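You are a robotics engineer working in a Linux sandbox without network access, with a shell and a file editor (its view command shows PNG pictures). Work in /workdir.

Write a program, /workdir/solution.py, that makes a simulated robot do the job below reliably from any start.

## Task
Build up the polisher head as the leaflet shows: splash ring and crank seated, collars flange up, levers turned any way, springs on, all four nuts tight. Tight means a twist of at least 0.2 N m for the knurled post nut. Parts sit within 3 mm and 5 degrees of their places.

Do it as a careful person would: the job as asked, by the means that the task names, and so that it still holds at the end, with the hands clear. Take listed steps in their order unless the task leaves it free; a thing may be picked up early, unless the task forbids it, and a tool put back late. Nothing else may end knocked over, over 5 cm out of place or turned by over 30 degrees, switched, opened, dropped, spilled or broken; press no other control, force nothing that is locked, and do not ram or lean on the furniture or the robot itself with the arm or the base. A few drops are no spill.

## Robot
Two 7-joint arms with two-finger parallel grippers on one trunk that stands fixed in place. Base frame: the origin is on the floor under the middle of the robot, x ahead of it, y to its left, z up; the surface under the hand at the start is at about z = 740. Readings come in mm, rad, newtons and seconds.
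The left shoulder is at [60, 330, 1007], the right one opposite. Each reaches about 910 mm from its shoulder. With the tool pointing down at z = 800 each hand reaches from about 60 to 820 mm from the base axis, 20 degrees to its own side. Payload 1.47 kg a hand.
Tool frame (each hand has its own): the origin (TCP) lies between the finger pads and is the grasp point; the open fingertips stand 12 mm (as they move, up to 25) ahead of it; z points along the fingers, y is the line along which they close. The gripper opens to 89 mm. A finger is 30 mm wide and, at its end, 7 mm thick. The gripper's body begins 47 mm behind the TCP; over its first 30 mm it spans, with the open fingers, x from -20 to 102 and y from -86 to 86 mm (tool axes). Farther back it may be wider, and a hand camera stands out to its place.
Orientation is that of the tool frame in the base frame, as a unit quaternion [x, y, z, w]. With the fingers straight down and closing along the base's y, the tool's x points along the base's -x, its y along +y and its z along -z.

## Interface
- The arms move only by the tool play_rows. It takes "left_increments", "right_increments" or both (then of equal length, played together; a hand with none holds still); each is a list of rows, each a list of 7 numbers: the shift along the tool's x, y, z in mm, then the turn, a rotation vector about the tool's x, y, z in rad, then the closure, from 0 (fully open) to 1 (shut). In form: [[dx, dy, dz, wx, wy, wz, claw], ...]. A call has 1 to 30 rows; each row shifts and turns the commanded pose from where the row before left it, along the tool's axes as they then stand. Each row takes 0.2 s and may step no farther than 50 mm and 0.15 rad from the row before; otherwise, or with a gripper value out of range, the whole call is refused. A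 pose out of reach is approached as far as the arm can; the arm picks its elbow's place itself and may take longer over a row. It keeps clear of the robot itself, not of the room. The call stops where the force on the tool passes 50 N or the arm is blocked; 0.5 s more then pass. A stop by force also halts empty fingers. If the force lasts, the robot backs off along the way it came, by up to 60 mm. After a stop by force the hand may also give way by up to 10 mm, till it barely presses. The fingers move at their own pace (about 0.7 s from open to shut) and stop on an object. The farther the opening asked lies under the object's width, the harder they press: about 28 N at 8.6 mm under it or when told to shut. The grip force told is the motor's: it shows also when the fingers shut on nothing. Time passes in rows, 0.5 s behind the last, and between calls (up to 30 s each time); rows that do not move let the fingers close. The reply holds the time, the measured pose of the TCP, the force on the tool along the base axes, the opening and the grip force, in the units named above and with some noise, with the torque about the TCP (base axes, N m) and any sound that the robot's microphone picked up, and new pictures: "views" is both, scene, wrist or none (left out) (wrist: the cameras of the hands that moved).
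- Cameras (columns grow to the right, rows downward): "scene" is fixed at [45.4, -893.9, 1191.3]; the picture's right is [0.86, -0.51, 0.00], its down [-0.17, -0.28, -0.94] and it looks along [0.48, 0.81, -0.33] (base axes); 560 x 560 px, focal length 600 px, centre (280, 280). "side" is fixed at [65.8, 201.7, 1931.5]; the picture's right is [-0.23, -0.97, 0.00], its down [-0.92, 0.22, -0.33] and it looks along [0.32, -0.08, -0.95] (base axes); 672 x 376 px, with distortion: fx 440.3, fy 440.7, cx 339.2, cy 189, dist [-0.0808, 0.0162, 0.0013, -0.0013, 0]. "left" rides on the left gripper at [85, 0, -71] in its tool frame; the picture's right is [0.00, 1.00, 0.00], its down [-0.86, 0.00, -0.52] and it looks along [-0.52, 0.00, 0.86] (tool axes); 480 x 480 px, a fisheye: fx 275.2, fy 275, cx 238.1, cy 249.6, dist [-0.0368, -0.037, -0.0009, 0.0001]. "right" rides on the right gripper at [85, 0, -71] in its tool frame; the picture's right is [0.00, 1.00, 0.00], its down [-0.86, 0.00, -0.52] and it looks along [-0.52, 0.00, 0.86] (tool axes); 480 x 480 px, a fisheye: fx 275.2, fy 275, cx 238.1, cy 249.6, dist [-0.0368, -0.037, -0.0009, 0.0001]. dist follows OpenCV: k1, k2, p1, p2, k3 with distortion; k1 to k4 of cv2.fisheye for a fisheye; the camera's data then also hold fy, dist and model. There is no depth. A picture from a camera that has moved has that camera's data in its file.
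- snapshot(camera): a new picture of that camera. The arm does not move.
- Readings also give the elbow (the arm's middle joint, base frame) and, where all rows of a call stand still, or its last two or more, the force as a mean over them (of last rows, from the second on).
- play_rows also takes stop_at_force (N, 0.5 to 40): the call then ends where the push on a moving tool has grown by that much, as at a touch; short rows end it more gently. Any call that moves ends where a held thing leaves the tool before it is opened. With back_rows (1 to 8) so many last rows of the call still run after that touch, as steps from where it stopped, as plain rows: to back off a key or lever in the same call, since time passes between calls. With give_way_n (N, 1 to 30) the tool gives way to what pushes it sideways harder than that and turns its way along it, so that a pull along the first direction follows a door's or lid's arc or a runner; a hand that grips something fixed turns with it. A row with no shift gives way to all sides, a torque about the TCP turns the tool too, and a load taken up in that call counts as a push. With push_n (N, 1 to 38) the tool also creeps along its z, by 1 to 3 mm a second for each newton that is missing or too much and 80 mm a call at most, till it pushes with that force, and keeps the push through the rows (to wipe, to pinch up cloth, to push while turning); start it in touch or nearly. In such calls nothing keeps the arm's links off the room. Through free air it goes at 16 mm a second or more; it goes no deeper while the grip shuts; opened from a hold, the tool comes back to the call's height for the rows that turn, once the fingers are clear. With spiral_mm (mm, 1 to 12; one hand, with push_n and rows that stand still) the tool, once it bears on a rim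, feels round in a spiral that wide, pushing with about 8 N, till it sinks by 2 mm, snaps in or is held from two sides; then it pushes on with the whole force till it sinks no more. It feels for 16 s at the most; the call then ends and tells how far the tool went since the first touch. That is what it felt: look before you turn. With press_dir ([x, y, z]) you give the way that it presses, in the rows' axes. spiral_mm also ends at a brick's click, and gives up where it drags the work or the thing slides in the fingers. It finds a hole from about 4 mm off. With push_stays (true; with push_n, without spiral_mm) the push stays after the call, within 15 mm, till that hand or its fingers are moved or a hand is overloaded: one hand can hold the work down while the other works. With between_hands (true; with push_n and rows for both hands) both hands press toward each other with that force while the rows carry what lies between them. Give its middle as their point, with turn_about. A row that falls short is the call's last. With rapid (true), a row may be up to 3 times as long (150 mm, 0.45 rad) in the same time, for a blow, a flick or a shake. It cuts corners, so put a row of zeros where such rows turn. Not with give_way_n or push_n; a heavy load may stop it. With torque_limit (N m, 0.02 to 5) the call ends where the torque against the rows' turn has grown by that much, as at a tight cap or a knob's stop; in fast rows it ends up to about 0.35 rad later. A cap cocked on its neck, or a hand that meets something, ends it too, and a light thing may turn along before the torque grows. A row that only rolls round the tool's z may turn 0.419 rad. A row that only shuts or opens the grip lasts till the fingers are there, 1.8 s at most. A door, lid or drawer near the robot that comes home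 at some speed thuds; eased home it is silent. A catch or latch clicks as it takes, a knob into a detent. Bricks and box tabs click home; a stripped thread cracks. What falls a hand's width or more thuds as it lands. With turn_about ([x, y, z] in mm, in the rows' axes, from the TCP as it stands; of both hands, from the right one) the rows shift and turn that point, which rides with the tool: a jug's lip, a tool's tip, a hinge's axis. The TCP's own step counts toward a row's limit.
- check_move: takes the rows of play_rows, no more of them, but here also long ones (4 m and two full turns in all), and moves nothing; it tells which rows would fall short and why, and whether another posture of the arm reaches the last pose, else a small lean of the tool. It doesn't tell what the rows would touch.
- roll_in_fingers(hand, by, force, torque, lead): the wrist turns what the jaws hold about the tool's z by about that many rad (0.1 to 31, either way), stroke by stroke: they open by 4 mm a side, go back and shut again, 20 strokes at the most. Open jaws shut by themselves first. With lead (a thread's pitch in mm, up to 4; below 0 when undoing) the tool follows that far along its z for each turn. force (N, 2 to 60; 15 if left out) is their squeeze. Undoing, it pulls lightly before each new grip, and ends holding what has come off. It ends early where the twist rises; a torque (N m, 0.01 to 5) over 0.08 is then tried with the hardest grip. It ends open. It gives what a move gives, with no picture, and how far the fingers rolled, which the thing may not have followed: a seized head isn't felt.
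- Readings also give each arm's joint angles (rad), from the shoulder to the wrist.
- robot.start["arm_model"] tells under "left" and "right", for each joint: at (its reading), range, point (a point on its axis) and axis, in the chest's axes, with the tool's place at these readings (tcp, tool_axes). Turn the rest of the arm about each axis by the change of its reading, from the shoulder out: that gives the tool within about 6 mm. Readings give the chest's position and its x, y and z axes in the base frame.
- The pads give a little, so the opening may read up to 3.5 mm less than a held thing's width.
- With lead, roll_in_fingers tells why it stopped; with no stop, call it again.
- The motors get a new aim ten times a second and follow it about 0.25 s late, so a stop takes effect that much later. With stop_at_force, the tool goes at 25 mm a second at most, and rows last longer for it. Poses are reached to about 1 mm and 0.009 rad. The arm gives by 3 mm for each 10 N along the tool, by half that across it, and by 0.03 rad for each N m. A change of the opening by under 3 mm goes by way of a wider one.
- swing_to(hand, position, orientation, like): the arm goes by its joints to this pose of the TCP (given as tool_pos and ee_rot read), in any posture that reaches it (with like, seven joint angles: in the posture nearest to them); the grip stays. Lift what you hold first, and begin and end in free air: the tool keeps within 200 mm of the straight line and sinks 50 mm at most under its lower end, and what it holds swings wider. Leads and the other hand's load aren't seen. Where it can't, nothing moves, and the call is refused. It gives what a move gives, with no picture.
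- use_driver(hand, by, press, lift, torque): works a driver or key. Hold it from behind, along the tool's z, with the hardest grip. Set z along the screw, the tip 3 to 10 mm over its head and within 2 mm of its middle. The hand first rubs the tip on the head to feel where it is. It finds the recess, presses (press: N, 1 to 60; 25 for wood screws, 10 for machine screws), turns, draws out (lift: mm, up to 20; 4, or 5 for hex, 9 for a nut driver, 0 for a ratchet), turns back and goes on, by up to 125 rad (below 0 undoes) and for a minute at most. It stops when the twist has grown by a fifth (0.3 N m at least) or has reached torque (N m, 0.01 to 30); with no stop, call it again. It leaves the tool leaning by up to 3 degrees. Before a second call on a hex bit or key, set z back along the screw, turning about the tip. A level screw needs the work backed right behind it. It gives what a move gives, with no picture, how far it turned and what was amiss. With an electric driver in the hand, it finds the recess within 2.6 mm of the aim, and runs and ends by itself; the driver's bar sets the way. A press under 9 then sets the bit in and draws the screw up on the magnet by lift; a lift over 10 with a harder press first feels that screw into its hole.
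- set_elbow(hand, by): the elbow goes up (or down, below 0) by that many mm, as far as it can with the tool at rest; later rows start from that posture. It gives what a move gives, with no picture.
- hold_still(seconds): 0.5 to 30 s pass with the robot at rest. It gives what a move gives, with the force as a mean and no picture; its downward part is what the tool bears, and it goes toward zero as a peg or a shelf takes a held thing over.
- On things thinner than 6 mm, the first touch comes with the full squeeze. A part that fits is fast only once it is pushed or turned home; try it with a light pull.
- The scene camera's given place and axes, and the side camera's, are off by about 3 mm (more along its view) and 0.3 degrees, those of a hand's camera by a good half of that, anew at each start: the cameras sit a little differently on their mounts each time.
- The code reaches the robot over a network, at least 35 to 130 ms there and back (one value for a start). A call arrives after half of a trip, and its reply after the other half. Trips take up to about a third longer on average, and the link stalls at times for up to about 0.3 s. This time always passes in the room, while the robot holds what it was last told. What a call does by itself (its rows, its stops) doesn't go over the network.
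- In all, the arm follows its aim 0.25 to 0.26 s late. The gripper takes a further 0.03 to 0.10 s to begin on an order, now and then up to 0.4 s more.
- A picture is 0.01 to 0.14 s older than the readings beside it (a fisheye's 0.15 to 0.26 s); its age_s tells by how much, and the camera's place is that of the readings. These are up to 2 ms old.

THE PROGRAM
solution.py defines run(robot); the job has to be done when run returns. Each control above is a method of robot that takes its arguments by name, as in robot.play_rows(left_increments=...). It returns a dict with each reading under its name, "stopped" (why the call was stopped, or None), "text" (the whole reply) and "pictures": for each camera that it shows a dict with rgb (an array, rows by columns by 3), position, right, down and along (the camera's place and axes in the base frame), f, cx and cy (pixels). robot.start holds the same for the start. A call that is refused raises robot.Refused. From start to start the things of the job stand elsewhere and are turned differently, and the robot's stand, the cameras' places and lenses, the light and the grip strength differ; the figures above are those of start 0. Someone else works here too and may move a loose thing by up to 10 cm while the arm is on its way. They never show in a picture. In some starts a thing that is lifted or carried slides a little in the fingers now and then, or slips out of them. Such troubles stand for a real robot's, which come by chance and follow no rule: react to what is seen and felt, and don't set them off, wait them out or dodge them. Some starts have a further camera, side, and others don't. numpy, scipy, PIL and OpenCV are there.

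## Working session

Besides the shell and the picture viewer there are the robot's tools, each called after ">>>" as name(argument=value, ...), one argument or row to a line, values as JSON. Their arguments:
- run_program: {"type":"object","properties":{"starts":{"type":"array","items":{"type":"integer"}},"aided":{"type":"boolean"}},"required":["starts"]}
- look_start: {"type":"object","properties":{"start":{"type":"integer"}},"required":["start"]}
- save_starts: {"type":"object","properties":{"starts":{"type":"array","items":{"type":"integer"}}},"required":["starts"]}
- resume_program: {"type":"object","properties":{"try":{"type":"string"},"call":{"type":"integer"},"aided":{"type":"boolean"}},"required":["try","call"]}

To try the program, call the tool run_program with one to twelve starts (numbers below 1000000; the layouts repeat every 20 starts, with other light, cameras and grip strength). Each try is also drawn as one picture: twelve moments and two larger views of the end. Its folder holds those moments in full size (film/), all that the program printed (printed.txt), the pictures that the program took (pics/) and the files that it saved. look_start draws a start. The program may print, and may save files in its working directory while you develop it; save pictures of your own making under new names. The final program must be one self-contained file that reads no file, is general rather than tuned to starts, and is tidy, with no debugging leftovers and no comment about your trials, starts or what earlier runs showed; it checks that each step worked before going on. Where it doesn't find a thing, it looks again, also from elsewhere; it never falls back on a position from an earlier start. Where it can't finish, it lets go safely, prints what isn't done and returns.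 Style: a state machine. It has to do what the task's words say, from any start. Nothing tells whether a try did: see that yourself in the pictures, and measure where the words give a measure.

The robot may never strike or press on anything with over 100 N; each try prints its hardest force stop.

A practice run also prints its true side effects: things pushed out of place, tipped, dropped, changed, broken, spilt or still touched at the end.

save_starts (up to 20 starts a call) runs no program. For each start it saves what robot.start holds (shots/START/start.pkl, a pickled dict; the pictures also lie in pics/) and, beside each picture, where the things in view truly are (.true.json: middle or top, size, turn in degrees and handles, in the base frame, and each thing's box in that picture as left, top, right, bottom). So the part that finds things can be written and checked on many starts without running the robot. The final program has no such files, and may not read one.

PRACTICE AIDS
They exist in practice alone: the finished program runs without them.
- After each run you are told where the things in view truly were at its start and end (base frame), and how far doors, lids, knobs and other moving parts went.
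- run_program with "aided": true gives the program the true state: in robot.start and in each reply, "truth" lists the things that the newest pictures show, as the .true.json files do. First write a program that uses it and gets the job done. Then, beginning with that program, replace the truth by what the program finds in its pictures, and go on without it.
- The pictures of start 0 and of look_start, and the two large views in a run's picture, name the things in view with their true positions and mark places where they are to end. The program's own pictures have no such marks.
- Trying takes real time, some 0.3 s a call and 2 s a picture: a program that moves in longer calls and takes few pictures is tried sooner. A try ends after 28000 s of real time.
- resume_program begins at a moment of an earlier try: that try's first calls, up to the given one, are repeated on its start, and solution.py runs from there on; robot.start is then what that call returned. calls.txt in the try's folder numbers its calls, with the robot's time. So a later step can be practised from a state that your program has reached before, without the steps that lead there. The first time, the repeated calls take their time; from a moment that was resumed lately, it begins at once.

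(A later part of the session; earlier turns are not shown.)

```bash
cd /workdir; cat src/f_arm.py src/g_plan.py
```

```text
# ---------------------------------------------------------------- the arms

PARKING = {"left": (330, 560, 1025), "right": (330, -520, 1025)}
MAX_DRIFT = 1.3


class Trouble(Exception):
    """A step did not work."""


def facing_down(position, yaw):
    return Pose(position, turn("z", yaw) @ DOWN)


def lean_and_yaw(R):
    """Splits a tool's rotation into a lean from straight down (rotation vector) and a yaw."""
    lean = tipped(-UP, R[:, 2])
    return Rotation.from_matrix(lean).as_rotvec(), heading((lean.T @ R @ DOWN)[:, 0])


class Arm:
    """One arm with its gripper and camera.

    The wrist's swing is the tool's yaw counted from where the camera faces the arm's own shoulder;
    the last joint covers it from about 0 to 360 degrees and cannot go round.
    """

    OPEN, REACH, WRIST_LIMIT = 89.0, 636.0, 2.6

    def __init__(self, robot, name):
        self.robot, self.name, self.side = robot, name, 1 if name == "left" else -1
        start = robot.start
        self.shoulder = np.add(start["chest position"], start["arm_model"][name]["point"][0] @ np.array(start["chest axes"]))
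        self.claw, self.mount_error = 0.0, np.zeros(3)
        self.read(start)

    def read(self, reply):
        self.reply = reply
        self.pose = Pose(reply[self.name + "_tool_pos"], Rotation.from_quat(reply[self.name + "_ee_rot"]).as_matrix())
        self.gap = reply[self.name + "_finger_gap"]
        self.shoulder_turn, *_, self.wrist = reply[self.name + "_joint angles"]

    def view(self, reply=None):
        """The picture of a reply, by default the last."""
        reply = reply or self.reply
        tool = Pose(reply[self.name + "_tool_pos"], Rotation.from_quat(reply[self.name + "_ee_rot"]).as_matrix())
        return View(reply["pictures"][self.name], tool, reply[self.name + "_finger_gap"], self.mount_error)

    # Where the arm can go.

    def swing(self, pose):
        swing = self.side * (lean_and_yaw(pose.R)[1] - heading(pose.p - self.shoulder)) % 360
        if pose is self.pose:
            swing += 360 * round((np.degrees(self.wrist) + 180 - swing) / 360)
        return swing

    def swung(self, position, swing):
        """The pose straight down over a point with this swing."""
        return facing_down(position, heading(np.subtract(position, self.shoulder)) + self.side * swing)

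    def stretch(self, pose):
        """How far the arm has to reach for a pose, as a share of what it can."""
        flange, along = pose.backed(247).p - self.shoulder, pose.R[:, 2]
        return np.linalg.norm(flange - 76 * unit(flange - (flange @ along) * along)) / self.REACH

    def reaches(self, pose):
        return 0.22 < self.stretch(pose) < 1 and 20 < self.swing(pose) < 340

    def within_reach(self, pose):
        """The pose, drawn toward the shoulder if need be."""
        inward = unit((self.shoulder - pose.p) * [1, 1, 0])
        return next((drawn for drawn in (pose.shifted(by * inward) for by in range(0, 200, 4)) if self.stretch(drawn) < 1), pose)

    def path(self, start, goal, step=40.0, angle=0.14):
        """Poses from start to goal, no more than a step (mm) and an angle (rad) apart."""
        (lean0, _), (lean1, _) = lean_and_yaw(start.R), lean_and_yaw(goal.R)
        swing0, swing1 = self.swing(start), self.swing(goal)
        if abs(wrap(swing1 - swing0)) < 15:
            swing1 = swing0 + wrap(swing1 - swing0)

        def at(t):
            level = self.swung(start.p + t * (goal.p - start.p), swing0 + t * (swing1 - swing0))
            return Pose(level.p, Rotation.from_rotvec(lean0 + t * (lean1 - lean0)).as_matrix() @ level.R)

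        probes = Rotation.from_matrix([at(t).R for t in np.linspace(0, 1, 13)])
        turning = 12 * (probes[:-1].inv() * probes[1:]).magnitude().max()
        count = int(max(np.linalg.norm(goal.p - start.p) / step, turning / angle)) + 1
        return [at(t) for t in np.linspace(0, 1, count + 1)[1:]]

    def rows(self, waypoints, step=40.0, angle=0.14):
        """The rows that lead through the waypoints, with a pause at each."""
        rows, last = [], self.pose
        for waypoint in waypoints:
            for pose in self.path(last, waypoint, step, angle):
                move = last.inverse() @ pose
                rows.append([*move.p.tolist(), *Rotation.from_matrix(move.R).as_rotvec().tolist(), self.claw])
                last = pose
            rows.append(self.still())
            last = waypoint
        return rows

    def can_follow(self, waypoints):
        rows = [row for row in self.rows(waypoints, 400.0, 1.2) if any(row[:6])]
        try:
            return self.name + " hand would fall short" not in self.robot.check_move(**{self.name + "_increments": rows})
        except self.robot.Refused:
            return False

    def drift(self):
        """How far (rad) the first joint is turned away from the hand; it creeps toward its end as the arm works."""
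        return self.shoulder_turn + self.side * np.radians(heading(self.pose.p - self.shoulder))

    # Moving.

    def straighten(self):
        """Brings the elbow back over the line from the shoulder to the wrist; the tool may lean toward the other arm."""
        pose = self.pose
        lean, bearing = np.radians([angle_between(pose.R[:, 2], -UP), heading(pose.backed(247).p - self.shoulder)])
        like = np.array([-self.side * bearing, -0.2, 0.0, 2.3, 0.7 * lean, 1.3 + 0.5 * lean, np.radians(self.swing(pose) - 180) - lean])
        if abs(self.shoulder_turn - like[0]) > MAX_DRIFT / 2:
            with contextlib.suppress(self.robot.Refused):
                self.read(self.robot.swing_to(hand=self.name, position=pose.p.tolist(), like=like.tolist(),
                                              orientation=Rotation.from_matrix(pose.R).as_quat().tolist()))

    def parking(self):
        return self.swung(PARKING[self.name], np.clip(self.swing(self.pose), 30, 330))

    def reach_across(self, pose):
        """Goes from the parking place to a level pose that points toward the other arm."""
        self.move(Pose([pose.p[0], 300 * self.side, pose.p[2]], pose.R))
        self.straighten()
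        self.move(pose)

    def still(self):
        return [0.0] * 6 + [self.claw]

    def play(self, rows, look=False, **options):
        """Plays any number of rows; returns why they were stopped, or None."""
        calls = [rows[i:i + 30] for i in range(0, len(rows), 30)]
        for call in calls:
            views = "wrist" if look and call is calls[-1] else "none"
            self.read(self.robot.play_rows(**{self.name + "_increments": call}, views=views, **options))
            stopped = self.reply["stopped"] or next((line for line in self.reply["text"].splitlines() if "out of reach" in line), None)
            if stopped:
                return stopped
        return None

    def move(self, *waypoints, look=False, step=40.0):
        """Goes through free air; with look, returns the view from the last waypoint."""
        stopped = self.play(self.rows(waypoints, step) + [self.still()] * look, look)
        if stopped or np.linalg.norm(self.pose.p - waypoints[-1].p) > 12:
            raise Trouble(f"the {self.name} hand did not get to its aim: {stopped}")
        return self.view() if look else None

    def home_in(self, goal, tolerance=0.6):
        """Corrects small errors by shifts alone, since turns bring new ones."""
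        for _ in range(4):
            if flat_distance(self.pose.p, goal.p) < tolerance:
                break
            self.move(Pose(goal.p, self.pose.R))

    def feel(self, goal, force=6.0, step=3.0):
        """Goes slowly to the goal; True if a touch ends the move."""
        return bool(self.play(self.rows([goal], step)[:-1], stop_at_force=force))

    def set_gap(self, gap):
        """Sets the opening that the next rows ask for."""
        self.claw = float(np.clip(1 - gap / self.OPEN, 0, 1))

    def grip(self, gap):
        self.set_gap(gap)
        self.play([self.still()])

    def roll(self, angle, advance=0.0, **options):
        """Rolls about the tool's z (rad) while going this far along it; returns why it was stopped, or None."""
        count = int(abs(angle) / 0.41) + 1
        return self.play([[0.0, 0.0, advance / count, 0.0, 0.0, angle / count, self.claw]] * count, **options)

    def roll_room(self, direction):
        """How far (rad) the wrist can still roll clockwise (1) or counter-clockwise (-1)."""
        return max(self.WRIST_LIMIT + direction * self.side * self.wrist, 0.0)


def gripper_boxes(gap):
    """Lower and upper corners of boxes round the gripper (tool frame); all but the fingers have a margin."""
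    half, tip = gap / 2, fingertip(gap)
    knuckle_y, knuckle_z = np.interp(gap, [8, 40, 89], [56, 70, 86]), np.interp(gap, [8, 40, 89], [-40, -47, -66])
    boxes = [((-30, -60, -90), (30, 60, -42)), ((-46, -60, -160), (46, 60, -90)), ((-52, -52, -300), (52, 52, -160)),
             ((66, -24, -104), (116, 24, -56)), ((20, -21, -140), (100, 21, -84)), ((-66, -26, -126), (-30, 26, -72))]
    for x, y0, y1, z0, z1 in ((15, half, half + 7.5, tip - 42, tip), (9.5, half, half + 14.2, tip - 52, tip - 11),
                              (18, half + 3, half + 36, -90, tip - 44), (20, half + 3, knuckle_y + 5, -90, knuckle_z + 12)):
        boxes += [((-x, y0, z0), (x, y1, z1)), ((-x, -y1, z0), (x, -y0, z1))]
    return np.array(boxes, float)


def clearance(tool, boxes, obstacles=np.zeros((0, 3)), floor=BENCH):
    """The least distance from boxes that ride on the tool to the floor and to obstacle points within 30 mm."""
    centres, halves = boxes.mean(1), np.ptp(boxes, axis=1) / 2
    room = float((tool.apply(centres)[:, 2] - halves @ np.abs(tool.R[2])).min()) - floor
    points = tool.local(obstacles[obstacles[:, 2] > floor + room - 30])
    points = points[np.all((points > boxes[:, 0].min(0) - 30) & (points < boxes[:, 1].max(0) + 30), 1)]
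    if len(points):
        beyond = np.maximum(np.abs(points[:, None] - centres) - halves, 0)
        room = min(room, float(np.sqrt(dot(beyond, beyond).min())))
    return room


# ---------------------------------------------------------------- planning a pick and place

LOOSE_TOP = BENCH + 36      # no loose part reaches higher, wherever it is moved
MIN_ROOM, MAX_LEAN, UPTURNED = 1.0, 56.0, 135.0
MEETING = (420.0, 0.0, 1000.0)   # where one hand gives a part to the other
CAMERA = (85.0, 0.0, -71.0)      # in the tool's frame


@dataclass
class Grip:
    pose: Pose           # of the tool in the part's frame
    width: float
    square: bool         # along the part's axis, so that it can be seated
    cost: float = 0.0


@dataclass
class Plan:
    arm: Arm
    grip: Grip
    opening: float
    goal: Pose           # of the part
    seats: bool          # the goal is the part's place on the head, not a spot on the mat
    taker: "Plan" = None      # how the other hand takes the part over at the goal, which is then in mid-air


def square_grips(kind):
    """Grips on the top of a part, along its axis."""
    above = fingertip(kind.width) - kind.depth
    if kind is RING:
        return [Grip(Pose(R=turn("z", a)) @ Pose([0, y, above], DOWN), kind.width, True) for a in range(0, 360, 15) for y in (-86.3, 86.3)]
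    if kind is LEVER:
        return [Grip(facing_down([0, 0, above + higher], a + b), kind.width, True, abs(b) / 10 + higher)
                for a in (0, 180) for b in (0, -20, 20) for higher in (0, 4)]
    # The crank's turn is seen best when its pin lies in line with the camera.
    return [Grip(facing_down([0, 0, above], a), kind.width, True, 6 * kind.keyed * abs(np.sin(np.radians(a)))) for a in range(0, 360, 15)]


def underside_grips(kind):
    """Grips on the bottom of an upturned part, along its axis; on a lever they pass between handle and pawl."""
    width = 26.6 if kind is COLLAR else kind.width
    return [Grip(Pose([0, 0, kind.depth - kind.height - fingertip(width)], turn("z", a)), width, False)
            for a in ((-15, 165) if kind is LEVER else range(0, 360, 15))]


def handle_grips(kind, direction=None):
    """Grips on the bulb of a lever's handle: from all round, or only those within 35 degrees of a direction."""
    bulb = HANDLE @ Pose([0, 0, 39], turn("y", -90))
    found = [Grip(bulb @ Pose(R=turn("x", roll) @ turn("z", a) @ DOWN @ turn("y", pitch)) @ Pose([aside, 0, -19 - higher]), 14.5, False,
                  abs(pitch) / 5 + abs(aside) / 2 + higher)
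             for roll, a, pitch, aside, higher in itertools.product(range(0, 360, 8), (0, 180), (0, -12, 12, -25, 25, -50, 50), (0, -9, 9), (0, 2))
             if kind is LEVER]
    return [grip for grip in found if direction is None or angle_between(grip.pose.R[:, 2], direction) < 35]


def corner_grips(part):
    """Leaning grips, with the corners of the pads, across a round part that has fallen over or stands close to something."""
    kind, found = part.kind, []
    below = np.r_[part.pose.apply([0, 0, -kind.height / 2])[:2], part.points[:, 2].min() + 2]
    if part.pose.tilt > 45:
        leans = itertools.product(heading(part.pose.R[:, 2]) + np.array([0, 180]), (-50, -40, -25, 25, 40, 50), [0], (3, 8))
    else:
        below[2] += max(kind.height - kind.depth - 6, 0)
        leans = itertools.product(range(0, 360, 15), (-45, -30, -18, -9, 1, 9, 18, 30, 45), (0, -8, 8), (8, 14))
    for yaw, pitch, roll, back in leans:
        R = turn("z", yaw) @ DOWN @ turn("y", pitch)
        corner = [15 * -np.sign(R[2, 0]), 0, fingertip(kind.width)]
        tip = Pose(below - back * unit(R[:, 2] * [1, 1, 0]) + kind.radius * np.sin(np.radians(abs(roll))) * UP, R @ turn("x", roll))
        found.append(Grip(part.pose.inverse() @ tip @ Pose(np.negative(corner)), kind.width, False, back / 4 + abs(roll) / 2))
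    return found


def release_gap(grip, opening):
    return opening if grip.square else grip.width + 8


def hover_over(tool, gap):
    """Where the hand waits and looks before it goes down to this pose."""
    hover = tool.backed(25)
    lowest = min(hover.apply(box_corners(15, gap / 2 + 8, 0, fingertip(gap)))[:, 2])
    return hover.backed(max(LOOSE_TOP + 6 - lowest, 0) / -tool.R[2, 2])


def pick_route(arm, tool, gap):
    return [hover_over(tool, gap), tool, arm.within_reach(tool.shifted(120 * UP))]


def entry_height(kind):
    """The height of a part's top face when it hangs just over what it goes onto."""
    return {RING: STUB_TOP, CRANK: STUB_TOP}.get(kind, POST_TIP) + kind.height + 12


def hides(obstacles, eye, part):
    """Whether anything stands between the camera and the part."""
    sight = part.pose.p - eye
    share = (obstacles - eye) @ sight / (sight @ sight)
    off = np.linalg.norm(obstacles - eye - share[:, None] * sight, axis=1)
    return bool(np.any((share > 0) & (share < 0.97) & (off < min(part.kind.radius, 20) * share)))


class Planner:
    """Finds an arm, a grip and a goal for one part."""

    def __init__(self, bench, arms, part, use):
        """use(arm) gets the other arm out of that arm's way."""
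        self.bench, self.arms, self.part, self.use = bench, arms, part, use
        self.obstacles = bench.obstacles(part)
        self.checks = 0

    def plan(self):
        """Straight to a seat if that can be done, else to a spot on the mat from where it can; None if neither."""
        part, kind = self.part, self.part.kind
        if part.pose.tilt > UPTURNED:
            return self.search(self.picks(underside_grips(kind) + handle_grips(kind, UP)), self.handover)
        square = self.picks(square_grips(kind) if part.pose.tilt < (90 if kind is LEVER else 30) else [])
        plan = self.search(square, self.to_seat) or self.search(square, self.to_mat)
        if plan or kind is RING:
            return plan
        return self.search(self.picks(handle_grips(kind) if kind is LEVER else corner_grips(part)), self.to_mat)

    def search(self, picks, method):
        self.checks = 0
        return next(filter(None, (method(*pick) for pick in picks if self.checks < 10)), None)

    def check(self, arm, waypoints):
        self.checks += 1
        self.use(arm)
        return arm.can_follow(waypoints)

    def picks(self, options):
        """Arm, grip and opening of each way to pick the part up without touching anything else, best first."""
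        near, found = self.obstacles[np.linalg.norm(self.obstacles - self.part.pose.p, axis=1) < 400], []
        for grip in options:
            tool = self.part.pose @ grip.pose
            if angle_between(tool.R[:, 2], -UP) > MAX_LEAN:
                continue
            arms = [arm for arm in self.arms if arm.reaches(tool) and arm.reaches(tool.backed(45))]
            for slack in (13.0, 8.0, 5.0) if arms else ():
                boxes, hover = gripper_boxes(grip.width + slack), hover_over(tool, grip.width + slack)
                if all(clearance(pose, boxes, near) >= MIN_ROOM for pose in (tool, tool.backed(12), hover, hover.shifted(40 * UP))):
                    room = min(clearance(pose, boxes, near, BENCH - 10) for pose in (tool, hover))
                    cost = grip.cost + max(7 - room, 0) + (13 - slack) / 2 + 4 * hides(near, hover.apply(CAMERA), self.part)
                    cost += sum(8 for R in self.part.bad_grips if np.trace(R.T @ tool.R) > 2.85)
                    found += [(cost + self.turning(arm, arm.pose, tool) + self.tipping(grip), arm, grip, grip.width + slack) for arm in arms]
                    break
        return [pick[1:] for pick in sorted(found, key=lambda pick: pick[0])]

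    def tipping(self, grip):
        """Grips cost more, the farther they lean from the part's axis."""
        return angle_between(grip.pose.R[:, 2], UP if self.part.pose.tilt > UPTURNED else -UP) / 3

    @staticmethod
    def turning(arm, start, goal):
        return abs(arm.swing(goal) - arm.swing(start)) / 90 + max(abs(arm.swing(goal) - 180) - 130, 0) / 20 + 50 * max(arm.stretch(goal) - 0.9, 0)

    def to_seat(self, arm, grip, opening):
        return self.first_workable(arm, grip, opening, self.seat_places(arm, grip), True)

    def to_mat(self, arm, grip, opening):
        return self.first_workable(arm, grip, opening, self.mat_places(arm, grip), False)

    def first_workable(self, arm, grip, opening, goals, seats):
        tool = self.part.pose @ grip.pose
        boxes = gripper_boxes(release_gap(grip, opening))
        for goal in goals:
            there = goal @ grip.pose
            over = there.shifted((entry_height(self.part.kind) - goal.p[2] if seats else 60) * UP)
            if arm.reaches(there) and arm.reaches(over) and all(
                    clearance(pose, boxes, self.obstacles) >= MIN_ROOM for pose in (there, over, there.shifted(15 * UP))):
                if self.check(arm, pick_route(arm, tool, opening) + [over, there]):
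                    return Plan(arm, grip, opening, goal, seats)
                break
        return None

    def handover(self, arm, grip, opening):
        """The hands meet level, with the part's top toward the other hand."""
        kind, tool = self.part.kind, self.part.pose @ grip.pose
        other = next(other for other in self.arms if other is not arm)
        fingers = grip.pose.apply(np.concatenate([sheet([-15, y, fingertip(grip.width)], [30, 0, 0], [0, 0, -40], 4.0)
                                                  for y in np.outer((-1, 1), grip.width / 2 + np.array([0, 7, 14])).flat]))
        takes = [take for take in square_grips(kind) + handle_grips(kind, -UP) if take.cost + angle_between(take.pose.R[:, 2], -UP) < 8
                 and clearance(take.pose, gripper_boxes(take.width + 10), fingers, -1000.0) > 5]
        goals = [Pose(MEETING, turn("x", 90 * arm.side) @ turn("z", roll)) for roll in range(0, 360, 30)]

        def strain(option):
            goal, take = option
            return max(abs(arm.swing(goal @ grip.pose) - 210), abs(other.swing(goal @ take.pose) - 210)) + 20 * take.cost

        if not takes or not self.check(arm, pick_route(arm, tool, opening)):
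            return None
        goal, take = min(itertools.product(goals, takes), key=strain)
        return Plan(arm, grip, opening, goal, False, Plan(other, take, take.width + 16, goal, False))

    def seat_places(self, arm, grip):
        """The empty seats within reach, those that the other arm cannot serve first, each at the best turns."""
        kind, start = self.part.kind, self.part.pose @ grip.pose
        seats = [seat for seat in self.bench.seats(kind) if grip.square and serves(arm, seat)]
        for seat in sorted(seats, key=lambda seat: (sum(serves(a, seat) for a in self.arms), -seat.p[0])):
            goals = [seat @ Pose(R=turn("z", yaw)) for yaw in ([0] if kind is CRANK else range(0, 360, 15))]
            yield from sorted(goals, key=lambda goal: self.turning(arm, start, goal @ grip.pose) + self.awkwardness(goal, grip))

    def awkwardness(self, goal, grip):
        """The ring is best held halfway between two posts; a lever's handle is least in the way over the plate."""
        if self.part.kind is RING:
            return 4 * abs(np.sin(np.radians(2 * heading(self.bench.plate.local((goal @ grip.pose).p)))))
        if self.part.kind is LEVER:
            return abs(wrap(goal.yaw - heading(self.bench.plate.p - goal.p))) / 10
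        return 0.0

    def mat_places(self, arm, grip):
        """Free spots from where an arm can go on to a seat, with the part as near to upright as the grip allows."""
        stance = self.stance(grip)
        start = self.part.pose @ grip.pose
        spots = (spot for spot in self.spots if serves(arm, Pose(spot), 0.97) and flat_distance(spot, arm.shoulder) > 230)
        for spot in itertools.islice(spots, 0, 40 if stance else 0, 5):
            goals = [Pose(spot, turn("z", yaw)) @ stance for yaw in range(0, 360, 20)]
            yield from sorted(goals, key=lambda goal: self.turning(arm, start, goal @ grip.pose))

    def spots(self):
        """The free spots that an arm with an empty seat in easy reach can serve, best first."""
        seats = self.bench.seats(self.part.kind)
        helpers = [arm for arm in self.arms if any(serves(arm, seat, 0.93) for seat in seats)]
        spots, spare = self.bench.free_spots(self.part)
        costs = np.linalg.norm(spots - self.part.pose.p, axis=1) / 6 - np.minimum(spare, 50) + 60 * (spots[:, 0] > self.bench.plate.p[0] + 100)
        return [spot for spot in spots[np.argsort(costs)] if any(serves(arm, Pose(spot), 0.95) for arm in helpers or self.arms)]

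    def stance(self, grip):
        """The pose, over a spot, in which the part is let go: as near to standing as the hand can get it. None if too far."""
        kind, boxes = self.part.kind, gripper_boxes(grip.width + 8)
        axis = unit(np.cross(grip.pose.R[:, 2], -UP))
        leans = [0] if grip.square else [0, 12, 24, 34, 60, 90]
        pitches = [kind.rests[0][1]] + [0, -12] * (kind is LEVER and not grip.square)
        options = []
        for lean, pitch in itertools.product(leans, pitches):
            R = turn("y", pitch) @ Rotation.from_rotvec(axis * lean, degrees=True).as_matrix()
            pose = Pose([*(-R @ middle_of(kind))[:2], -(kind.skin[0] @ R[2]).min()], R)
            tool = pose @ grip.pose
            fall = max(MIN_ROOM + 0.5 - clearance(tool, boxes, floor=0.0), 0)
            if fall < 5 and angle_between(tool.R[:, 2], -UP) < MAX_LEAN:
                options.append((lean / 5 + abs(pitch - pitches[0]) / 5 + fall, pose.shifted(fall * UP)))
        return min(options, key=lambda option: option[0])[1] if options else None


def serves(arm, place, limit=1.0):
    """Whether the arm can work straight down at a place, and over it."""
    return arm.stretch(facing_down([*place.p[:2], POST_TIP + 70], 0)) < limit
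```

```bash
cd /workdir; cat src/h_job.py
```

```text
# ---------------------------------------------------------------- the job

SURVEY_HEIGHT = 1025.0
SURVEY = {"left": [(380, 500), (400, 180), (600, 400)], "right": [(380, -430), (400, -130), (600, -250)]}
PITCH, TIGHT = 1.25, 0.22        # the posts' thread (mm) and the twist that a nut has to bear (N m)
THREAD_RUN = 7.0                 # how far a nut goes down from where its thread takes
MIN_RUN, MAX_RUN = 25.0, 70.0    # the turn (rad) within which it has to come home
MAX_TROUBLES, MAX_SEARCHES, MAX_FAILURES, MAX_STEPS = 25, 4, 4, 600


@dataclass
class Thread:
    """A nut's way down its post."""

    start: float         # height of the hand where the thread took
    turned: float = 0.0
    tight: bool = False

    @property
    def height(self):
        return self.start - min(self.turned * PITCH / (2 * np.pi), THREAD_RUN)


class Job:
    """The state machine: each state is a method that returns the next one, or None at the end."""

    def __init__(self, robot):
        self.robot = robot
        self.arms = [Arm(robot, "right"), Arm(robot, "left")]
        self.arm = None          # the arm at work; the other one is parked
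        self.bench = None
        self.part = self.plan = None
        self.held = None         # the pose of the part in the tool's frame while it is in the fingers
        self.thread = None       # of the nut that is being run down
        self.searches = self.troubles = self.loose_nuts = 0
        self.seatings = self.put_offs = 0      # failed tries to seat the held part and to set it down

    def run(self):
        state = self.survey
        for _ in range(MAX_STEPS):
            try:
                state = state()
            except (Trouble, self.robot.Refused) as trouble:
                print(f"{state.__name__}: {trouble}")
                self.troubles += 1
                state = self.recover if self.troubles < MAX_TROUBLES + 4 else None
            if state is None:
                break
        self.finish()

    # Getting about.

    def use(self, arm):
        if self.arm and (self.arm is not arm or abs(arm.drift()) > MAX_DRIFT):
            self.park()
        self.arm = arm

    def park(self):
        self.travel(self.arm.parking())
        self.arm.straighten()

    def travel(self, goal, look=False):
        """Takes the working hand up, over everything and down to the goal."""
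        arm = self.arm
        if self.bench is None:
            return arm.move(goal, look=look)
        obstacles = self.bench.obstacles(self.part)
        boxes = np.concatenate([gripper_boxes(arm.gap), gripper_boxes(arm.OPEN * (1 - arm.claw) if self.held is None else arm.gap)])
        if self.held:
            points = self.held.apply(self.part.kind.skin[0])
            boxes = np.concatenate([boxes, [[points.min(0), points.max(0)]]])
        for height, detour in itertools.product((0, 850, 890, 915, 940, 980, 1030, 1080), (False, True)):
            route = [arm.within_reach(pose.at_height(height)) if height > pose.p[2] else pose for pose in (arm.pose, goal)]
            up, over = route
            if detour:
                halfway = (up.p + over.p) / 2
                route.insert(1, arm.swung([min(halfway[0], self.bench.plate.p[0]), *halfway[1:]], (arm.swing(up) + arm.swing(over)) / 2))
            poses = [route[0]] + [pose for a, b in zip(route, route[1:]) for pose in arm.path(a, b, 15.0, 0.15)]
            margin = np.clip(3 + max(flat_distance(up.p, over.p), abs(arm.swing(up) - arm.swing(over))) / 3, 3, 15)
            if all(clearance(pose, boxes, obstacles, LOOSE_TOP) >= margin for pose in poses):
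                break
        else:
            raise Trouble("there is no free way")
        if over is not goal:
            route.append(goal)
        return arm.move(*[pose for pose in route if pose is not arm.pose], look=look)

    def look_round(self, arm, spots):
        """The replies, with pictures, from high over these spots."""
        self.use(arm)
        arm.set_gap(arm.OPEN)
        replies = []
        for x, y in spots:
            swing = max(-arm.side * heading([x - arm.shoulder[0], y - arm.shoulder[1]]), 15)
            self.travel(arm.swung([x, y, SURVEY_HEIGHT], swing), look=True)
            replies.append(arm.reply)
        return replies

    # Finding things.

    def survey(self):
        """Calibrates the cameras and finds the fixtures and the parts."""
        self.searches += 1
        if self.searches > MAX_SEARCHES:
            return None
        self.arm = self.arms[1]
        self.park()
        views = []
        for arm in self.arms:
            replies = self.look_round(arm, self.search_spots(arm))
            arm.mount_error = np.zeros(3)
            error, share = mount_error([arm.view(reply) for reply in replies])
            arm.mount_error = error * (share > 0.5)
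            views += [arm.view(reply) for reply in replies]
        plate = find_plate(views)
        plate = plate and refine_plate(views, plate)
        if plate is None:
            print("the plate was not found")
            return self.survey
        chart = Chart(views, BENCH, ("grey", "mat"))
        self.bench = Bench(plate, find_strip(views), find_leaflet(chart, plate), find_outline(chart))
        while views:
            self.bench.update(views.pop())
        self.searches = 0
        return self.measure_plate

    def search_spots(self, arm):
        """Each further search looks from other places."""
        shift = [(0, 0), (-70, -60), (-20, 70), (-100, 30)][(self.searches - 1) % 4]
        return np.add(SURVEY[arm.name], shift)

    def measure_plate(self):
        """Two close views from opposite sides, so that the camera's errors cancel."""
        plate = self.bench.plate
        self.use(min(self.arms, key=lambda arm: flat_distance(arm.shoulder, plate.p)))
        self.arm.set_gap(self.arm.OPEN)
        poses = sorted((facing_down([*plate.p[:2], 950], plate.yaw + yaw) for yaw in (-90, 90)), key=self.arm.swing)
        plate = refine_plate([self.travel(pose, look=True) for pose in poses], plate)
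        if plate is None:
            raise Trouble("the plate is not where it seemed to be")
        self.bench.plate = plate
        return self.choose

    def search(self):
        """Looks for missing parts of the kind that is due."""
        self.searches += 1
        if self.searches > MAX_SEARCHES:
            return None
        for arm in sorted(self.arms, key=lambda arm: arm is not self.arm):
            for spot in self.search_spots(arm):
                view = arm.view(*self.look_round(arm, [spot]))
                self.bench.forget(view)
                self.bench.update(view)
                if self.candidates():
                    return self.choose
        return self.search

    def due(self):
        return next((kind for kind in KINDS if self.bench.seats(kind)), None)

    def candidates(self):
        return [part for part in self.bench.loose if part.kind is self.due() and part.failures < MAX_FAILURES]

    def choose(self):
        """Takes the part next that can go to a seat most directly."""
        self.part = None
        if self.due() is None or self.troubles >= MAX_TROUBLES:
            return None
        if not self.candidates():
            return self.search
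        seats = self.bench.seats(self.due())

        def cost(part):
            arms = [arm for arm in self.arms if serves(arm, part.pose)]
            shares = [sum(serves(a, seat) for a in self.arms) for seat in seats if any(serves(arm, seat) for arm in arms)]
            return (part.failures, len(arms) + min(shares) if shares else 9, flat_distance(part.pose.p, self.arm.pose.p))

        self.part = min(self.candidates(), key=cost)
        self.part.inspected |= self.part.kind is RING
        return self.approach if self.part.inspected else self.inspect

    def inspect(self):
        """Two views from side by side tell how a part lies."""
        part = self.part
        middle = part.points.mean(0)
        arm = min(self.arms, key=lambda arm: arm.stretch(facing_down(middle, 0)) - 0.15 * (arm is self.arm and serves(arm, part.pose)))
        self.use(arm)
        arm.set_gap(arm.OPEN)
        obstacles, boxes = self.bench.obstacles(), gripper_boxes(arm.OPEN)

        def stations(inward, height, swing):
            pose = arm.swung([*middle[:2], height], swing).shifted(inward * unit((arm.shoulder - middle) * [1, 1, 0]))
            return [arm.within_reach(pose @ Pose([0, y, 0])) for y in (-60, 60)]

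        swings = sorted(range(30, 331, 30), key=lambda swing: abs(swing - arm.swing(arm.pose)))
        options = itertools.starmap(stations, itertools.product((0, 50, 100), (905, 950, 1000), swings))
        poses = next((poses for poses in options if all(
            arm.reaches(pose) and clearance(pose, boxes, obstacles) > 15 and not hides(
                self.bench.fixture_points(), pose.apply(CAMERA), part) for pose in poses)), stations(100, 1000, 30))
        views = [self.travel(pose, look=True) for pose in sorted(poses, key=lambda pose: flat_distance(pose.p, arm.pose.p))]
        self.part = self.bench.inspect(part, views[::-1])
        if self.part and self.part.kind is part.kind:
            return self.approach
        print(f"a {part.kind.name} is not where it seemed to be")
        self.troubles += 0.5
        self.bench.update(views[-1])
        return self.choose

    # Picking up.

    def approach(self):
        """Plans the move, goes over the part and measures it once more."""
        part = self.part
        self.plan = plan = Planner(self.bench, self.arms, part, self.use).plan()
        if plan is None:
            print(f"no way was found to pick up a {part.kind.name}")
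            part.failures += 1
            part.inspected = False
            return self.choose
        self.use(plan.arm)
        self.arm.set_gap(plan.opening)
        tool = part.pose @ plan.grip.pose
        self.bench.update(self.travel(hover_over(tool, plan.opening), look=True))
        if part not in self.bench.loose or not part.inspected:
            print(f"a {part.kind.name} is not where it was")
            self.troubles += 0.5
            return self.choose
        now = part.pose @ plan.grip.pose
        if np.linalg.norm(now.p - tool.p) > 8 or clearance(now, gripper_boxes(plan.opening), self.bench.obstacles(part)) < 0.3:
            part.failures += 0.5
            return self.approach
        return self.grasp

    def grasp(self):
        arm, part, plan = self.arm, self.part, self.plan
        tool = part.pose @ plan.grip.pose
        part.bad_grips += (tool.R,)
        arm.move(tool.backed(np.linalg.norm(arm.pose.p - tool.p)))
        if arm.feel(tool, step=5.0) and np.linalg.norm(arm.pose.p - tool.p) > 2.5:
            raise Trouble(f"the fingers met something on the way to a {part.kind.name}")
        arm.grip(0)
        if not self.holding():
            raise Trouble(f"the fingers closed to {arm.gap} mm, not on a {part.kind.name}")
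        self.held = arm.pose.inverse() @ part.pose
        self.held.p[1] = plan.grip.pose.inverse().p[1]
        self.bench.loose.remove(part)
        self.seatings, self.put_offs, part.bad_grips = 0, 0, ()
        arm.move(arm.pose.backed(22), step=8.0)
        return self.turn_over if plan.taker else self.carry

    def holding(self):
        width = self.plan.grip.width
        return (width - 3.5 if self.plan.grip.square else 0.6 * width) < self.arm.gap < width + 3.5

    def turn_over(self):
        """Hands an upturned part to the other hand, which takes it by its top."""
        giver, plan = self.arm, self.plan
        taker, take = plan.taker.arm, plan.taker.grip
        self.park()
        try:
            giver.reach_across(plan.goal @ self.held.inverse())
            tool = giver.pose @ self.held @ take.pose
            taker.set_gap(plan.taker.opening)
            taker.reach_across(tool.backed(35))
            taker.feel(tool, step=5.0)
            taker.grip(0)
            if abs(taker.gap - take.width) > 3.5:
                raise Trouble(f"the {taker.name} hand did not get hold of the {self.part.kind.name}")
            self.arm, self.plan, self.held = taker, plan.taker, take.pose.inverse()
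        finally:
            empty = giver if self.arm is taker else taker
            empty.grip(max(plan.opening, plan.taker.opening))
            for arm in (empty, self.arm):
                if angle_between(arm.pose.R[:, 2], -UP) > 45:
                    arm.move(arm.pose.backed(50), step=15.0)
                arm.move(arm.parking())
                arm.straighten()
        return self.put_aside

    def put_aside(self):
        """Chooses a spot on the mat for the held part."""
        arm, plan = self.arm, self.plan
        self.use(arm)
        boxes, planner = gripper_boxes(plan.opening), Planner(self.bench, self.arms, self.part, self.use)
        goals = (goal for goal in planner.mat_places(arm, plan.grip) if arm.reaches(goal @ plan.grip.pose)
                 and clearance(goal @ plan.grip.pose, boxes, planner.obstacles, BENCH - 10) >= MIN_ROOM)
        self.plan = Plan(arm, plan.grip, plan.opening, next(goals, self.part.pose), False)
        return self.carry

    def carry(self):
        """Takes the part over its goal and measures how it sits in the fingers."""
        arm, plan, kind = self.arm, self.plan, self.part.kind
        lift = entry_height(kind) - plan.goal.p[2] if plan.seats else 45
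        view = self.travel((plan.goal @ self.held.inverse()).shifted(lift * UP), look=True)
        if not self.holding():
            raise Trouble(f"the {kind.name} slipped")
        self.measure_hold(view)
        if plan.seats:
            return self.seat
        self.bench.update(view, Part(kind, arm.pose @ self.held))
        if not self.put_offs and self.bench.room_for(Part(kind, plan.goal)) < 5:
            self.put_offs += 1
            return self.put_aside
        return self.set_down

    def measure_hold(self, view):
        """Corrects the part's pose in the fingers if the picture shows that it has slid down or tipped."""
        kind, expected, axes = self.part.kind, view.tool @ self.held, view.tool.R
        matcher = part_matcher(kind, view, expected)
        near, near_score = refine([matcher], expected, [0.4, 0.4, 0.4, 0, 0, 5 * kind.keyed], axes, stiffness=3.0)
        sigma = {RING: [0, 0.4, 3, 0, 0, 0], SPRING: [0, 0.4, 3, 1.5, 0, 0], NUT: [0, 0.4, 3, 1.5, 0, 0]}.get(
            kind, [0, 0.4, 3, 1.5, 5, 5 * kind.keyed]) if self.plan.grip.square else [1, 1, 3, 6, 10, 3]
        starts = [expected, expected.shifted(-5 * UP)]
        if kind is CRANK:
            starts += [expected @ Pose(R=turn("z", yaw)) for yaw in (-90, -60, -30, 30, 60, 90)]
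        fits = [refine([matcher], start, sigma, axes, stiffness=2.0, rounds=18) for start in starts]
        slid, slid_score = max(fits, key=lambda fit: fit[1])
        if slid_score > 1.15 * near_score + 10 or self.seatings:
            expected = slid
        elif kind is CRANK:
            expected = Pose(expected.p, near.R)
        self.held = view.tool.inverse() @ expected

    # Putting down.

    def above_goal(self):
        """How far the held part is above its goal."""
        return (self.arm.pose @ self.held).p[2] - self.plan.goal.p[2]

    def is_down(self):
        """Whether the held part is so far into its place that nothing can hold it up any more."""
        return self.above_goal() < {RING: 3.0, CRANK: 3.0, NUT: THREAD_RUN + 3.0}.get(self.part.kind, 8.0)

    def seat(self):
        """Lowers the part into its place by touch."""
        arm, plan, kind = self.arm, self.plan, self.part.kind
        if kind is not CRANK:
            carried = (arm.pose @ self.held).R
            plan.goal = Pose(plan.goal.p, tipped(carried[:, 2], UP) @ carried)
        start, over = arm.pose, (plan.goal @ self.held.inverse()).at_height(arm.pose.p[2])
        arm.move(over)
        foot = self.held.apply([0, 0, -kind.height])
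        arm.home_in(Pose(over.apply(foot) - arm.pose.R @ foot, arm.pose.R))
        arm.feel(arm.pose.shifted(-(self.above_goal() + 4) * UP))
        for angle in (0.15, -0.3, 0.15) if kind is CRANK and self.seatings else ():
            if not self.is_down():
                arm.play([[0, 0, 0, 0, 0, angle / 12, arm.claw]] * 12, push_n=8, torque_limit=0.15)
        height = np.inf
        while self.holding() and not self.is_down() and arm.pose.p[2] < height - 3.5:
            height = arm.pose.p[2]
            arm.play([arm.still()] * 2, push_n=9, spiral_mm=2.5 + 0.8 * self.seatings)
        if not self.holding():
            raise Trouble(f"the {kind.name} slipped")
        if not self.is_down():
            self.seatings += 1
            if self.seatings > 3:
                raise Trouble(f"the {kind.name} does not go into its place")
            arm.move(arm.pose.at_height(start.p[2]), step=5.0)
            return self.carry
        self.part.pose = plan.goal
        if kind is NUT:
            self.held, self.thread = None, Thread(arm.pose.p[2])
            return self.run_down
        return self.let_go

    def wind_back(self):
        """Turns the open hand back for a new stroke and centres it on the nut."""
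        arm = self.arm
        arm.grip(self.plan.opening)
        arm.roll(-arm.roll_room(-1))
        arm.move(facing_down([*self.part.pose.p[:2], self.thread.height], lean_and_yaw(arm.pose.R)[1]))

    def run_down(self):
        """Spins the nut down its thread with long strokes of the wrist."""
        arm, thread = self.arm, self.thread
        while thread.turned < MAX_RUN:
            arm.grip(0)
            if not self.holding():
                self.thread = None
                raise Trouble("the nut did not stay on its post")
            angle, before = max(arm.roll_room(1), 0.1), arm.wrist
            stopped = arm.roll(angle, angle * PITCH / (2 * np.pi) + (thread.turned < 6), torque_limit=0.16)
            thread.turned += abs(arm.wrist - before) + 0.1
            self.wind_back()
            if stopped and thread.turned > MIN_RUN:
                break
        return self.tighten

    def tighten(self):
        """Turns the nut with the hardest grip as far as the fingers hold, and makes sure that it bears the twist."""
        arm = self.arm
        for torque in (2 * TIGHT, TIGHT, TIGHT, TIGHT):
            arm.read(self.robot.roll_in_fingers(hand=arm.name, by=1.5, torque=torque, lead=PITCH))
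            if "torque asked" in (arm.reply["stopped"] or ""):
                self.thread.tight = True
                return self.let_go
            self.wind_back()
        return self.run_down if self.thread.turned < MAX_RUN else self.let_go

    def return_to_nut(self):
        """Comes back, with the arm set straight, to a nut that is on its post but not tight."""
        arm, thread = self.arm, self.thread
        self.park()
        arm.set_gap(self.plan.opening)
        self.travel(arm.swung([*self.part.pose.p[:2], thread.height + 30], 180))
        arm.feel(arm.pose.at_height(thread.height))
        return self.run_down

    def let_go(self):
        """Opens the fingers, draws back and sees, or else feels, that the part stays in its place."""
        arm, part, thread = self.arm, self.part, self.thread
        arm.grip(self.plan.opening)
        self.held = self.thread = None
        down = arm.pose
        clear = down.at_height(max(down.p[2] + 30, POST_TIP + 40 if part.kind.count == 4 else 0))
        if not shows(arm.move(clear, step=15.0, look=True), part):
            arm.feel(down, step=5.0)
            arm.grip(0)
            there = self.holding() and arm.pose.p[2] < down.p[2] + 3
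            if there and part.kind is RING and self.seatings < 2:
                # Feeling at the rim does not tell whether the far side is down.
                self.held, self.seatings = self.plan.grip.pose.inverse(), self.seatings + 1
                return self.carry
            arm.grip(self.plan.opening)
            arm.move(clear, step=15.0)
            if not there:
                raise Trouble(f"the {part.kind.name} did not stay in its place")
        self.bench.placed.append(part)
        self.loose_nuts += bool(thread and not thread.tight)
        print(f"the {part.kind.name} is in place")
        self.searches = 0
        return self.choose

    def set_down(self):
        """Stands the part on the mat, for another grip or for the other arm."""
        arm, part, plan = self.arm, self.part, self.plan
        gap = release_gap(plan.grip, plan.opening)
        to_mat = Part(part.kind, arm.pose @ self.held).points[:, 2].min() - BENCH
        down = min(to_mat + 2, clearance(arm.pose, gripper_boxes(gap)) - MIN_ROOM)
        end = arm.pose.shifted(-down * UP)
        if not arm.feel(end.shifted(6 * UP), step=5.0):
            arm.feel(end, force=3.0, step=1.5)
        if arm.pose.p[2] > end.p[2] + 8 + 10 * self.put_offs:
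            self.put_offs += 1
            raise Trouble("the spot on the mat is not free")
        pose = arm.pose @ self.held
        arm.grip(gap)
        self.held = None
        if pose.tilt < 60:
            pose = Pose(pose.p, tipped(pose.R @ turn("y", part.kind.rests[0][1])[2], UP) @ pose.R)
        part.pose = self.bench.settled(part.kind, pose)
        part.seen_from, part.inspected = np.inf, False
        part.failures += 0.5
        self.bench.loose.append(part)
        arm.move(hover_over(arm.pose, gap), step=8.0)
        return self.choose

    # When something goes wrong.

    def recover(self):
        """Frees the hand and takes up the job again."""
        arm, part = self.arm, self.part
        if self.bench is None:
            return self.survey
        arm.play([arm.still()] * 3)
        if self.held and self.holding():
            self.lift(entry_height(part.kind) + 20)
            return self.put_aside
        self.held = None
        if part:
            part.failures += 1
            part.inspected = False
        if arm.pose.p[2] < POST_TIP + 40:
            arm.grip(max(arm.gap, self.plan.opening if self.plan else 0))
            arm.play(arm.rows([hover_over(arm.pose, arm.gap)], 10.0))
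        self.lift(930)
        if self.thread:
            return self.return_to_nut
        arm.set_gap(arm.OPEN)
        lookout = arm.within_reach(arm.swung([*arm.pose.p[:2], 960], np.clip(arm.swing(arm.pose), 30, 330)))
        self.bench.update(arm.move(lookout, look=True))
        return self.choose

    def lift(self, height):
        """Takes the hand straight up, as far as the arm can."""
        arm = self.arm
        arm.play(arm.rows([arm.within_reach(arm.pose.at_height(max(arm.pose.p[2], height)))], 12.0))

    def finish(self):
        """Puts down what is still held, takes the hands clear and reports."""
        arm = self.arm
        try:
            if self.held and self.holding():
                arm.feel(arm.pose.at_height(BENCH + 25))
                arm.grip(self.plan.opening)
                self.held = None
            self.park()
        except (Trouble, self.robot.Refused) as trouble:
            print(f"finish: {trouble}")
        left = ["everything"] if self.bench is None else [
            f"{len(self.bench.seats(kind))} x {kind.name} to put on" for kind in KINDS if self.bench.seats(kind)]
        left += [f"{self.loose_nuts} x nut to tighten"] * bool(self.loose_nuts)
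        print("not done: " + ", ".join(left) if left else "the polisher head is built up")


def run(robot):
    Job(robot).run()
```

```bash
cd /workdir; sh dev/build.sh; cat dev/build.sh dev/sum.sh dev/hooks.py; sh dev/sum.sh 22 | cut -c1-220 | head -80
```

```text
cd /workdir; cat src/*.py > main.py; cat main.py dev/hooks.py $1 > solution.py
#!/bin/sh
# sum.sh run : problems per start
for d in /workdir/runs/$(printf %03d $1)_start*; do echo "== ${d##*_} $(tail -1 $d/trace.txt)"
awk '/^    [0-9]/{n=$1} /!!/&&!/is in place/{sub(/ *!! /,""); printf "  @%s %s\n",n,substr($0,1,130)} /Traceback/{print "  CRASH"}' $d/trace.txt | uniq -f1 -c | sed 's/^ *//' | head -${2:-8}; done


# ==== development hooks ====
import pickle as _pk, time as _tm, traceback as _tb, resource as _rs
np.set_printoptions(precision=1, suppress=True, linewidth=200)
_T = open("trace.txt", "w", buffering=1); _L = open("log.pkl", "wb"); _S = dict(clock=0.0, state="", n=0)
def _t(*a): __builtins__["print"](*a, file=_T) if isinstance(__builtins__, dict) else __builtins__.print(*a, file=_T)
def print(*a): _t("  !!", *a)
class _Proxy:
    def __init__(s, r): s.r = r; s.start = r.start; s.Refused = r.Refused; s.job = None
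    def __getattr__(s, name):
        def call(**k):
            rep = getattr(s.r, name)(**k); _S["n"] += 1
            d = {a: b for a, b in rep.items() if a not in ("pictures",)}
            d["pictures"] = {c: dict(p, rgb=cv2.imencode(".png", p["rgb"])[1]) for c, p in (rep.get("pictures") or {}).items()}
            j = s.job; h = k.get("hand") or next((a[:-11] for a in k if a.endswith("_increments")), j.arm and j.arm.name)
            _pk.dump(dict(n=_S["n"], state=_S["state"], name=name, args=k, reply=d, hand=h, kind=j.part and j.part.kind.name,
                          err={a.name: a.mount_error for a in j.arms}, held=j.held and (j.held.p, j.held.R), part=j.part and (j.part.pose.p, j.part.pose.R)), _L); _L.flush()
            if name == "check_move":
                if any("short" in a for a in rep): _t("    check:", rep["text"].replace("\n", " ")[:200])
                return rep
            _S["clock"] = rep["clock"]
            opts = {a: b for a, b in k.items() if "incre" not in a and a not in ("views", "hand", "position", "orientation", "like")}
            _t(f"    {_S['n']} {rep['clock']:.0f}s {h[0]}{"" if name == "play_rows" else " " + name} n{len(k.get(h + '_increments', []))}", opts or "", rep[h + "_tool_pos"], "F", rep[h + "_wrist_force"], "Tz", rep[h + "_wrist_torque"][2],
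               "g", rep[h + "_finger_gap"], "j1 %.1f j7 %.1f" % tuple(rep[h + "_joint angles"][::6]), "PIC" if d["pictures"] else "", (rep["stopped"] or "")[:150])
            return rep
        return call
def _wrap(name):
    f = getattr(Job, name)
    def g(self):
        _S["state"] = name; c = _tm.process_time()
        p = self.part
        _t(f"{name} {_S['clock']:.0f}s", p.kind.name + f" {p.pose.p} tilt {p.pose.tilt:.0f} yaw {p.pose.yaw:.0f} f{p.failures}" if p and name != "choose" else "")
        if name == "choose" and self.bench:
            b = self.bench; pose = lambda q: q and (q.p, q.R)
            _pk.dump(dict(n=_S["n"], bench=dict(plate=pose(b.plate), strip=pose(b.strip), leaflet=pose(b.leaflet), outline=b.outline,
                     loose=[(q.kind.name, pose(q.pose)) for q in b.loose], placed=[(q.kind.name, pose(q.pose)) for q in b.placed])), _L)
        r = f(self)
        if name == "approach" and self.plan:
            q = self.plan; _t("  plan", q.arm.name, "seat" if q.seats else "MAT", q.goal.p, "tilt %.0f" % q.goal.tilt, "open", q.opening, "square", q.grip.square)
        if name == "carry" and self.held:
            n = self.plan.grip.pose.inverse(); _t("  held", self.held.p, "d", self.held.p - n.p, Rotation.from_matrix(self.held.R @ n.R.T).as_rotvec(degrees=True))
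        if name in ("survey", "measure_plate") and self.bench:
            b = self.bench; _t("  plate", b.plate.p.round(2).tolist(), "%.2f" % b.plate.yaw, [a.mount_error for a in self.arms], [sum(q.kind is k for q in b.loose) for k in KINDS])
        if _tm.process_time() - c > 2: _t("  cpu %.1f" % (_tm.process_time() - c))
        return r
    g.__name__ = name; setattr(Job, name, g)
for _n in "survey measure_plate search choose inspect approach grasp turn_over put_aside carry seat run_down tighten return_to_nut let_go set_down recover".split() + globals().get("_MORE", []):
    if hasattr(Job, _n): _wrap(_n)
def run(robot):
    t = _tm.time(); p = _Proxy(robot); p.job = Job(p)
    try: p.job.run()
    except Exception: _t(_tb.format_exc()); raise
    finally: _t("real %.0f cpu %.0f mem %d" % (_tm.time() - t, _tm.process_time(), _rs.getrusage(_rs.RUSAGE_SELF).ru_maxrss / 1000))
== start20 real 503 cpu 22 mem 173
2   @25 dropped None []
1   @66 dropped collar [([93.0, 94.0, 15.0], 0), ([-16.0, 150.0, -31.0], 0)]
1   @80 dropped lever [([-49.0, -12.0, 15.0], 11)]
1   @96 dropped spring [([18.0, -58.0, 13.0], 180)]
1   @112 dropped collar []
1   @126 dropped lever [([46.0, -72.0, 16.0], 104)]
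1   @142 dropped nut [([-9.0, -68.0, 12.0], 180)]
1   @145 not done: 3 x collar to put on, 4 x lever to put on, 4 x spring to put on, 4 x nut to put on
== start21 real 507 cpu 23 mem 209
1   @27 dropped None []
1   @39 dropped crank [([-82.0, 163.0, -33.0], 0)]
1   @48 _carry2: the left hand did not get to its aim: stopped in row 10 (left hand): the held thing left the tool; the commanded pose is 
1   @77 dropped collar [([-79.0, 112.0, 15.0], 0), ([93.0, 94.0, 15.0], 0)]
1   @94 dropped lever [([-15.0, -164.0, -32.0], 90)]
1   @108 dropped spring [([-57.0, 32.0, 13.0], 0)]
1   @122 dropped collar [([38.0, 176.0, -32.0], 84)]
1   @132 _carry2: the right hand did not get to its aim: stopped in row 8 (right hand): the held thing left the tool; the commanded pose is
== start24 real 515 cpu 19 mem 173
2   @29 dropped None []
1   @52 a collar is not where it was
1   @79 dropped collar [([-162.0, 98.0, -31.0], 0), ([94.0, 94.0, 15.0], 0), ([36.0, 61.0, 23.0], 56)]
1   @91 dropped lever [([-48.0, 36.0, 12.0], 110)]
1   @105 dropped spring [([-27.0, -51.0, 13.0], 0)]
1   @121 dropped collar [([-57.0, -21.0, 19.0], 88)]
1   @135 dropped lever [([-53.0, 43.0, 12.0], 110), ([-75.0, 9.0, 17.0], 119)]
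1   @149 dropped nut []
== start25 real 590 cpu 18 mem 172
1   @34 dropped None []
1   @48 dropped crank [([37.0, 10.0, 19.0], 0)]
1   @81 dropped collar [([94.0, 93.0, 15.0], 0), ([-48.0, 27.0, 19.0], 79)]
1   @95 dropped lever [([-66.0, -68.0, 25.0], 38)]
1   @109 dropped spring [([3.0, -42.0, 15.0], 180)]
1   @125 dropped collar [([-74.0, 161.0, -31.0], 0)]
1   @137 dropped lever [([-66.0, -69.0, 24.0], 38), ([65.0, 33.0, 25.0], 63)]
1   @143 a nut is not where it was
== start26 real 473 cpu 17 mem 210
2   @26 dropped None []
1   @77 dropped collar [([-14.0, -56.0, 19.0], 88), ([94.0, 93.0, 15.0], 0)]
1   @91 dropped lever [([48.0, -55.0, 21.0], 90)]
1   @107 dropped spring [([-8.0, -147.0, -37.0], 180)]
1   @119 dropped collar [([3.0, 57.0, 19.0], 88)]
1   @133 dropped lever [([65.0, 31.0, 19.0], 2)]
1   @147 dropped nut [([83.0, 25.0, 27.0], 20)]
1   @150 not done: 3 x collar to put on, 4 x lever to put on, 4 x spring to put on, 4 x nut to put on
== start27 real 508 cpu 19 mem 173
2   @28 dropped None []
1   @50 a collar is not where it seemed to be
1   @78 dropped collar [([94.0, 94.0, 15.0], 0), ([7.0, 21.0, 36.0], 0)]
1   @92 dropped lever [([-42.0, -91.0, 21.0], 57)]
1   @106 dropped spring [([-15.0, -62.0, 14.0], 90)]
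1   @122 dropped collar [([-28.0, -44.0, 19.0], 88)]
1   @136 dropped lever []
1   @148 dropped nut []
== start28 real 468 cpu 16 mem 173
1   @26 dropped None []
1   @38 dropped crank []
1   @66 dropped collar [([94.0, 94.0, 15.0], 0), ([7.0, 47.0, 19.0], 79)]
1   @83 dropped lever [([-2.0, -123.0, -32.0], 90), ([4.0, -178.0, -35.0], 12)]
1   @97 dropped spring [([-14.0, -145.0, -37.0], 180)]
1   @109 dropped collar [([54.0, 154.0, -31.0], 0)]
1   @123 dropped lever [([-32.0, 42.0, 18.0], 1)]
1   @139 dropped nut []
== start29 real 453 cpu 17 mem 172
2   @28 dropped None []
1   @75 dropped collar [([-99.0, -152.0, -31.0], 180), ([94.0, -94.0, 15.0], 0)]
1   @87 dropped lever [([-14.0, 5.0, 31.0], 14)]
1   @101 dropped spring [([29.0, -56.0, 13.0], 0)]
1   @115 dropped collar [([-133.0, 22.0, -32.0], 84)]
1   @127 dropped lever [([-12.0, 6.0, 31.0], 14), ([-57.0, 53.0, 22.0], 90)]
1   @141 dropped nut [([158.0, -65.0, -38.0], 180)]
1   @142 not done: 3 x collar to put on, 4 x lever to put on, 4 x spring to put on, 4 x nut to put on
== start34 real 539 cpu 22 mem 172
1   @20 _carry2: the left hand did not get to its aim: stopped in row 10 (left hand): the held thing left the tool; the commanded pose is 
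2   @36 dropped None []
1   @78 dropped collar [([94.0, 94.0, 15.0], 0), ([-45.0, 54.0, 23.0], 55)]
1   @94 dropped lever [([-8.0, -195.0, -33.0], 25), ([-52.0, -183.0, -35.0], 13)]
1   @106 dropped spring [([8.0, -57.0, 14.0], 90)]
1   @120 dropped collar [([-50.0, 22.0, 19.0], 79)]
1   @139 dropped lever [([-38.0, -27.0, 27.0], 179)]
```

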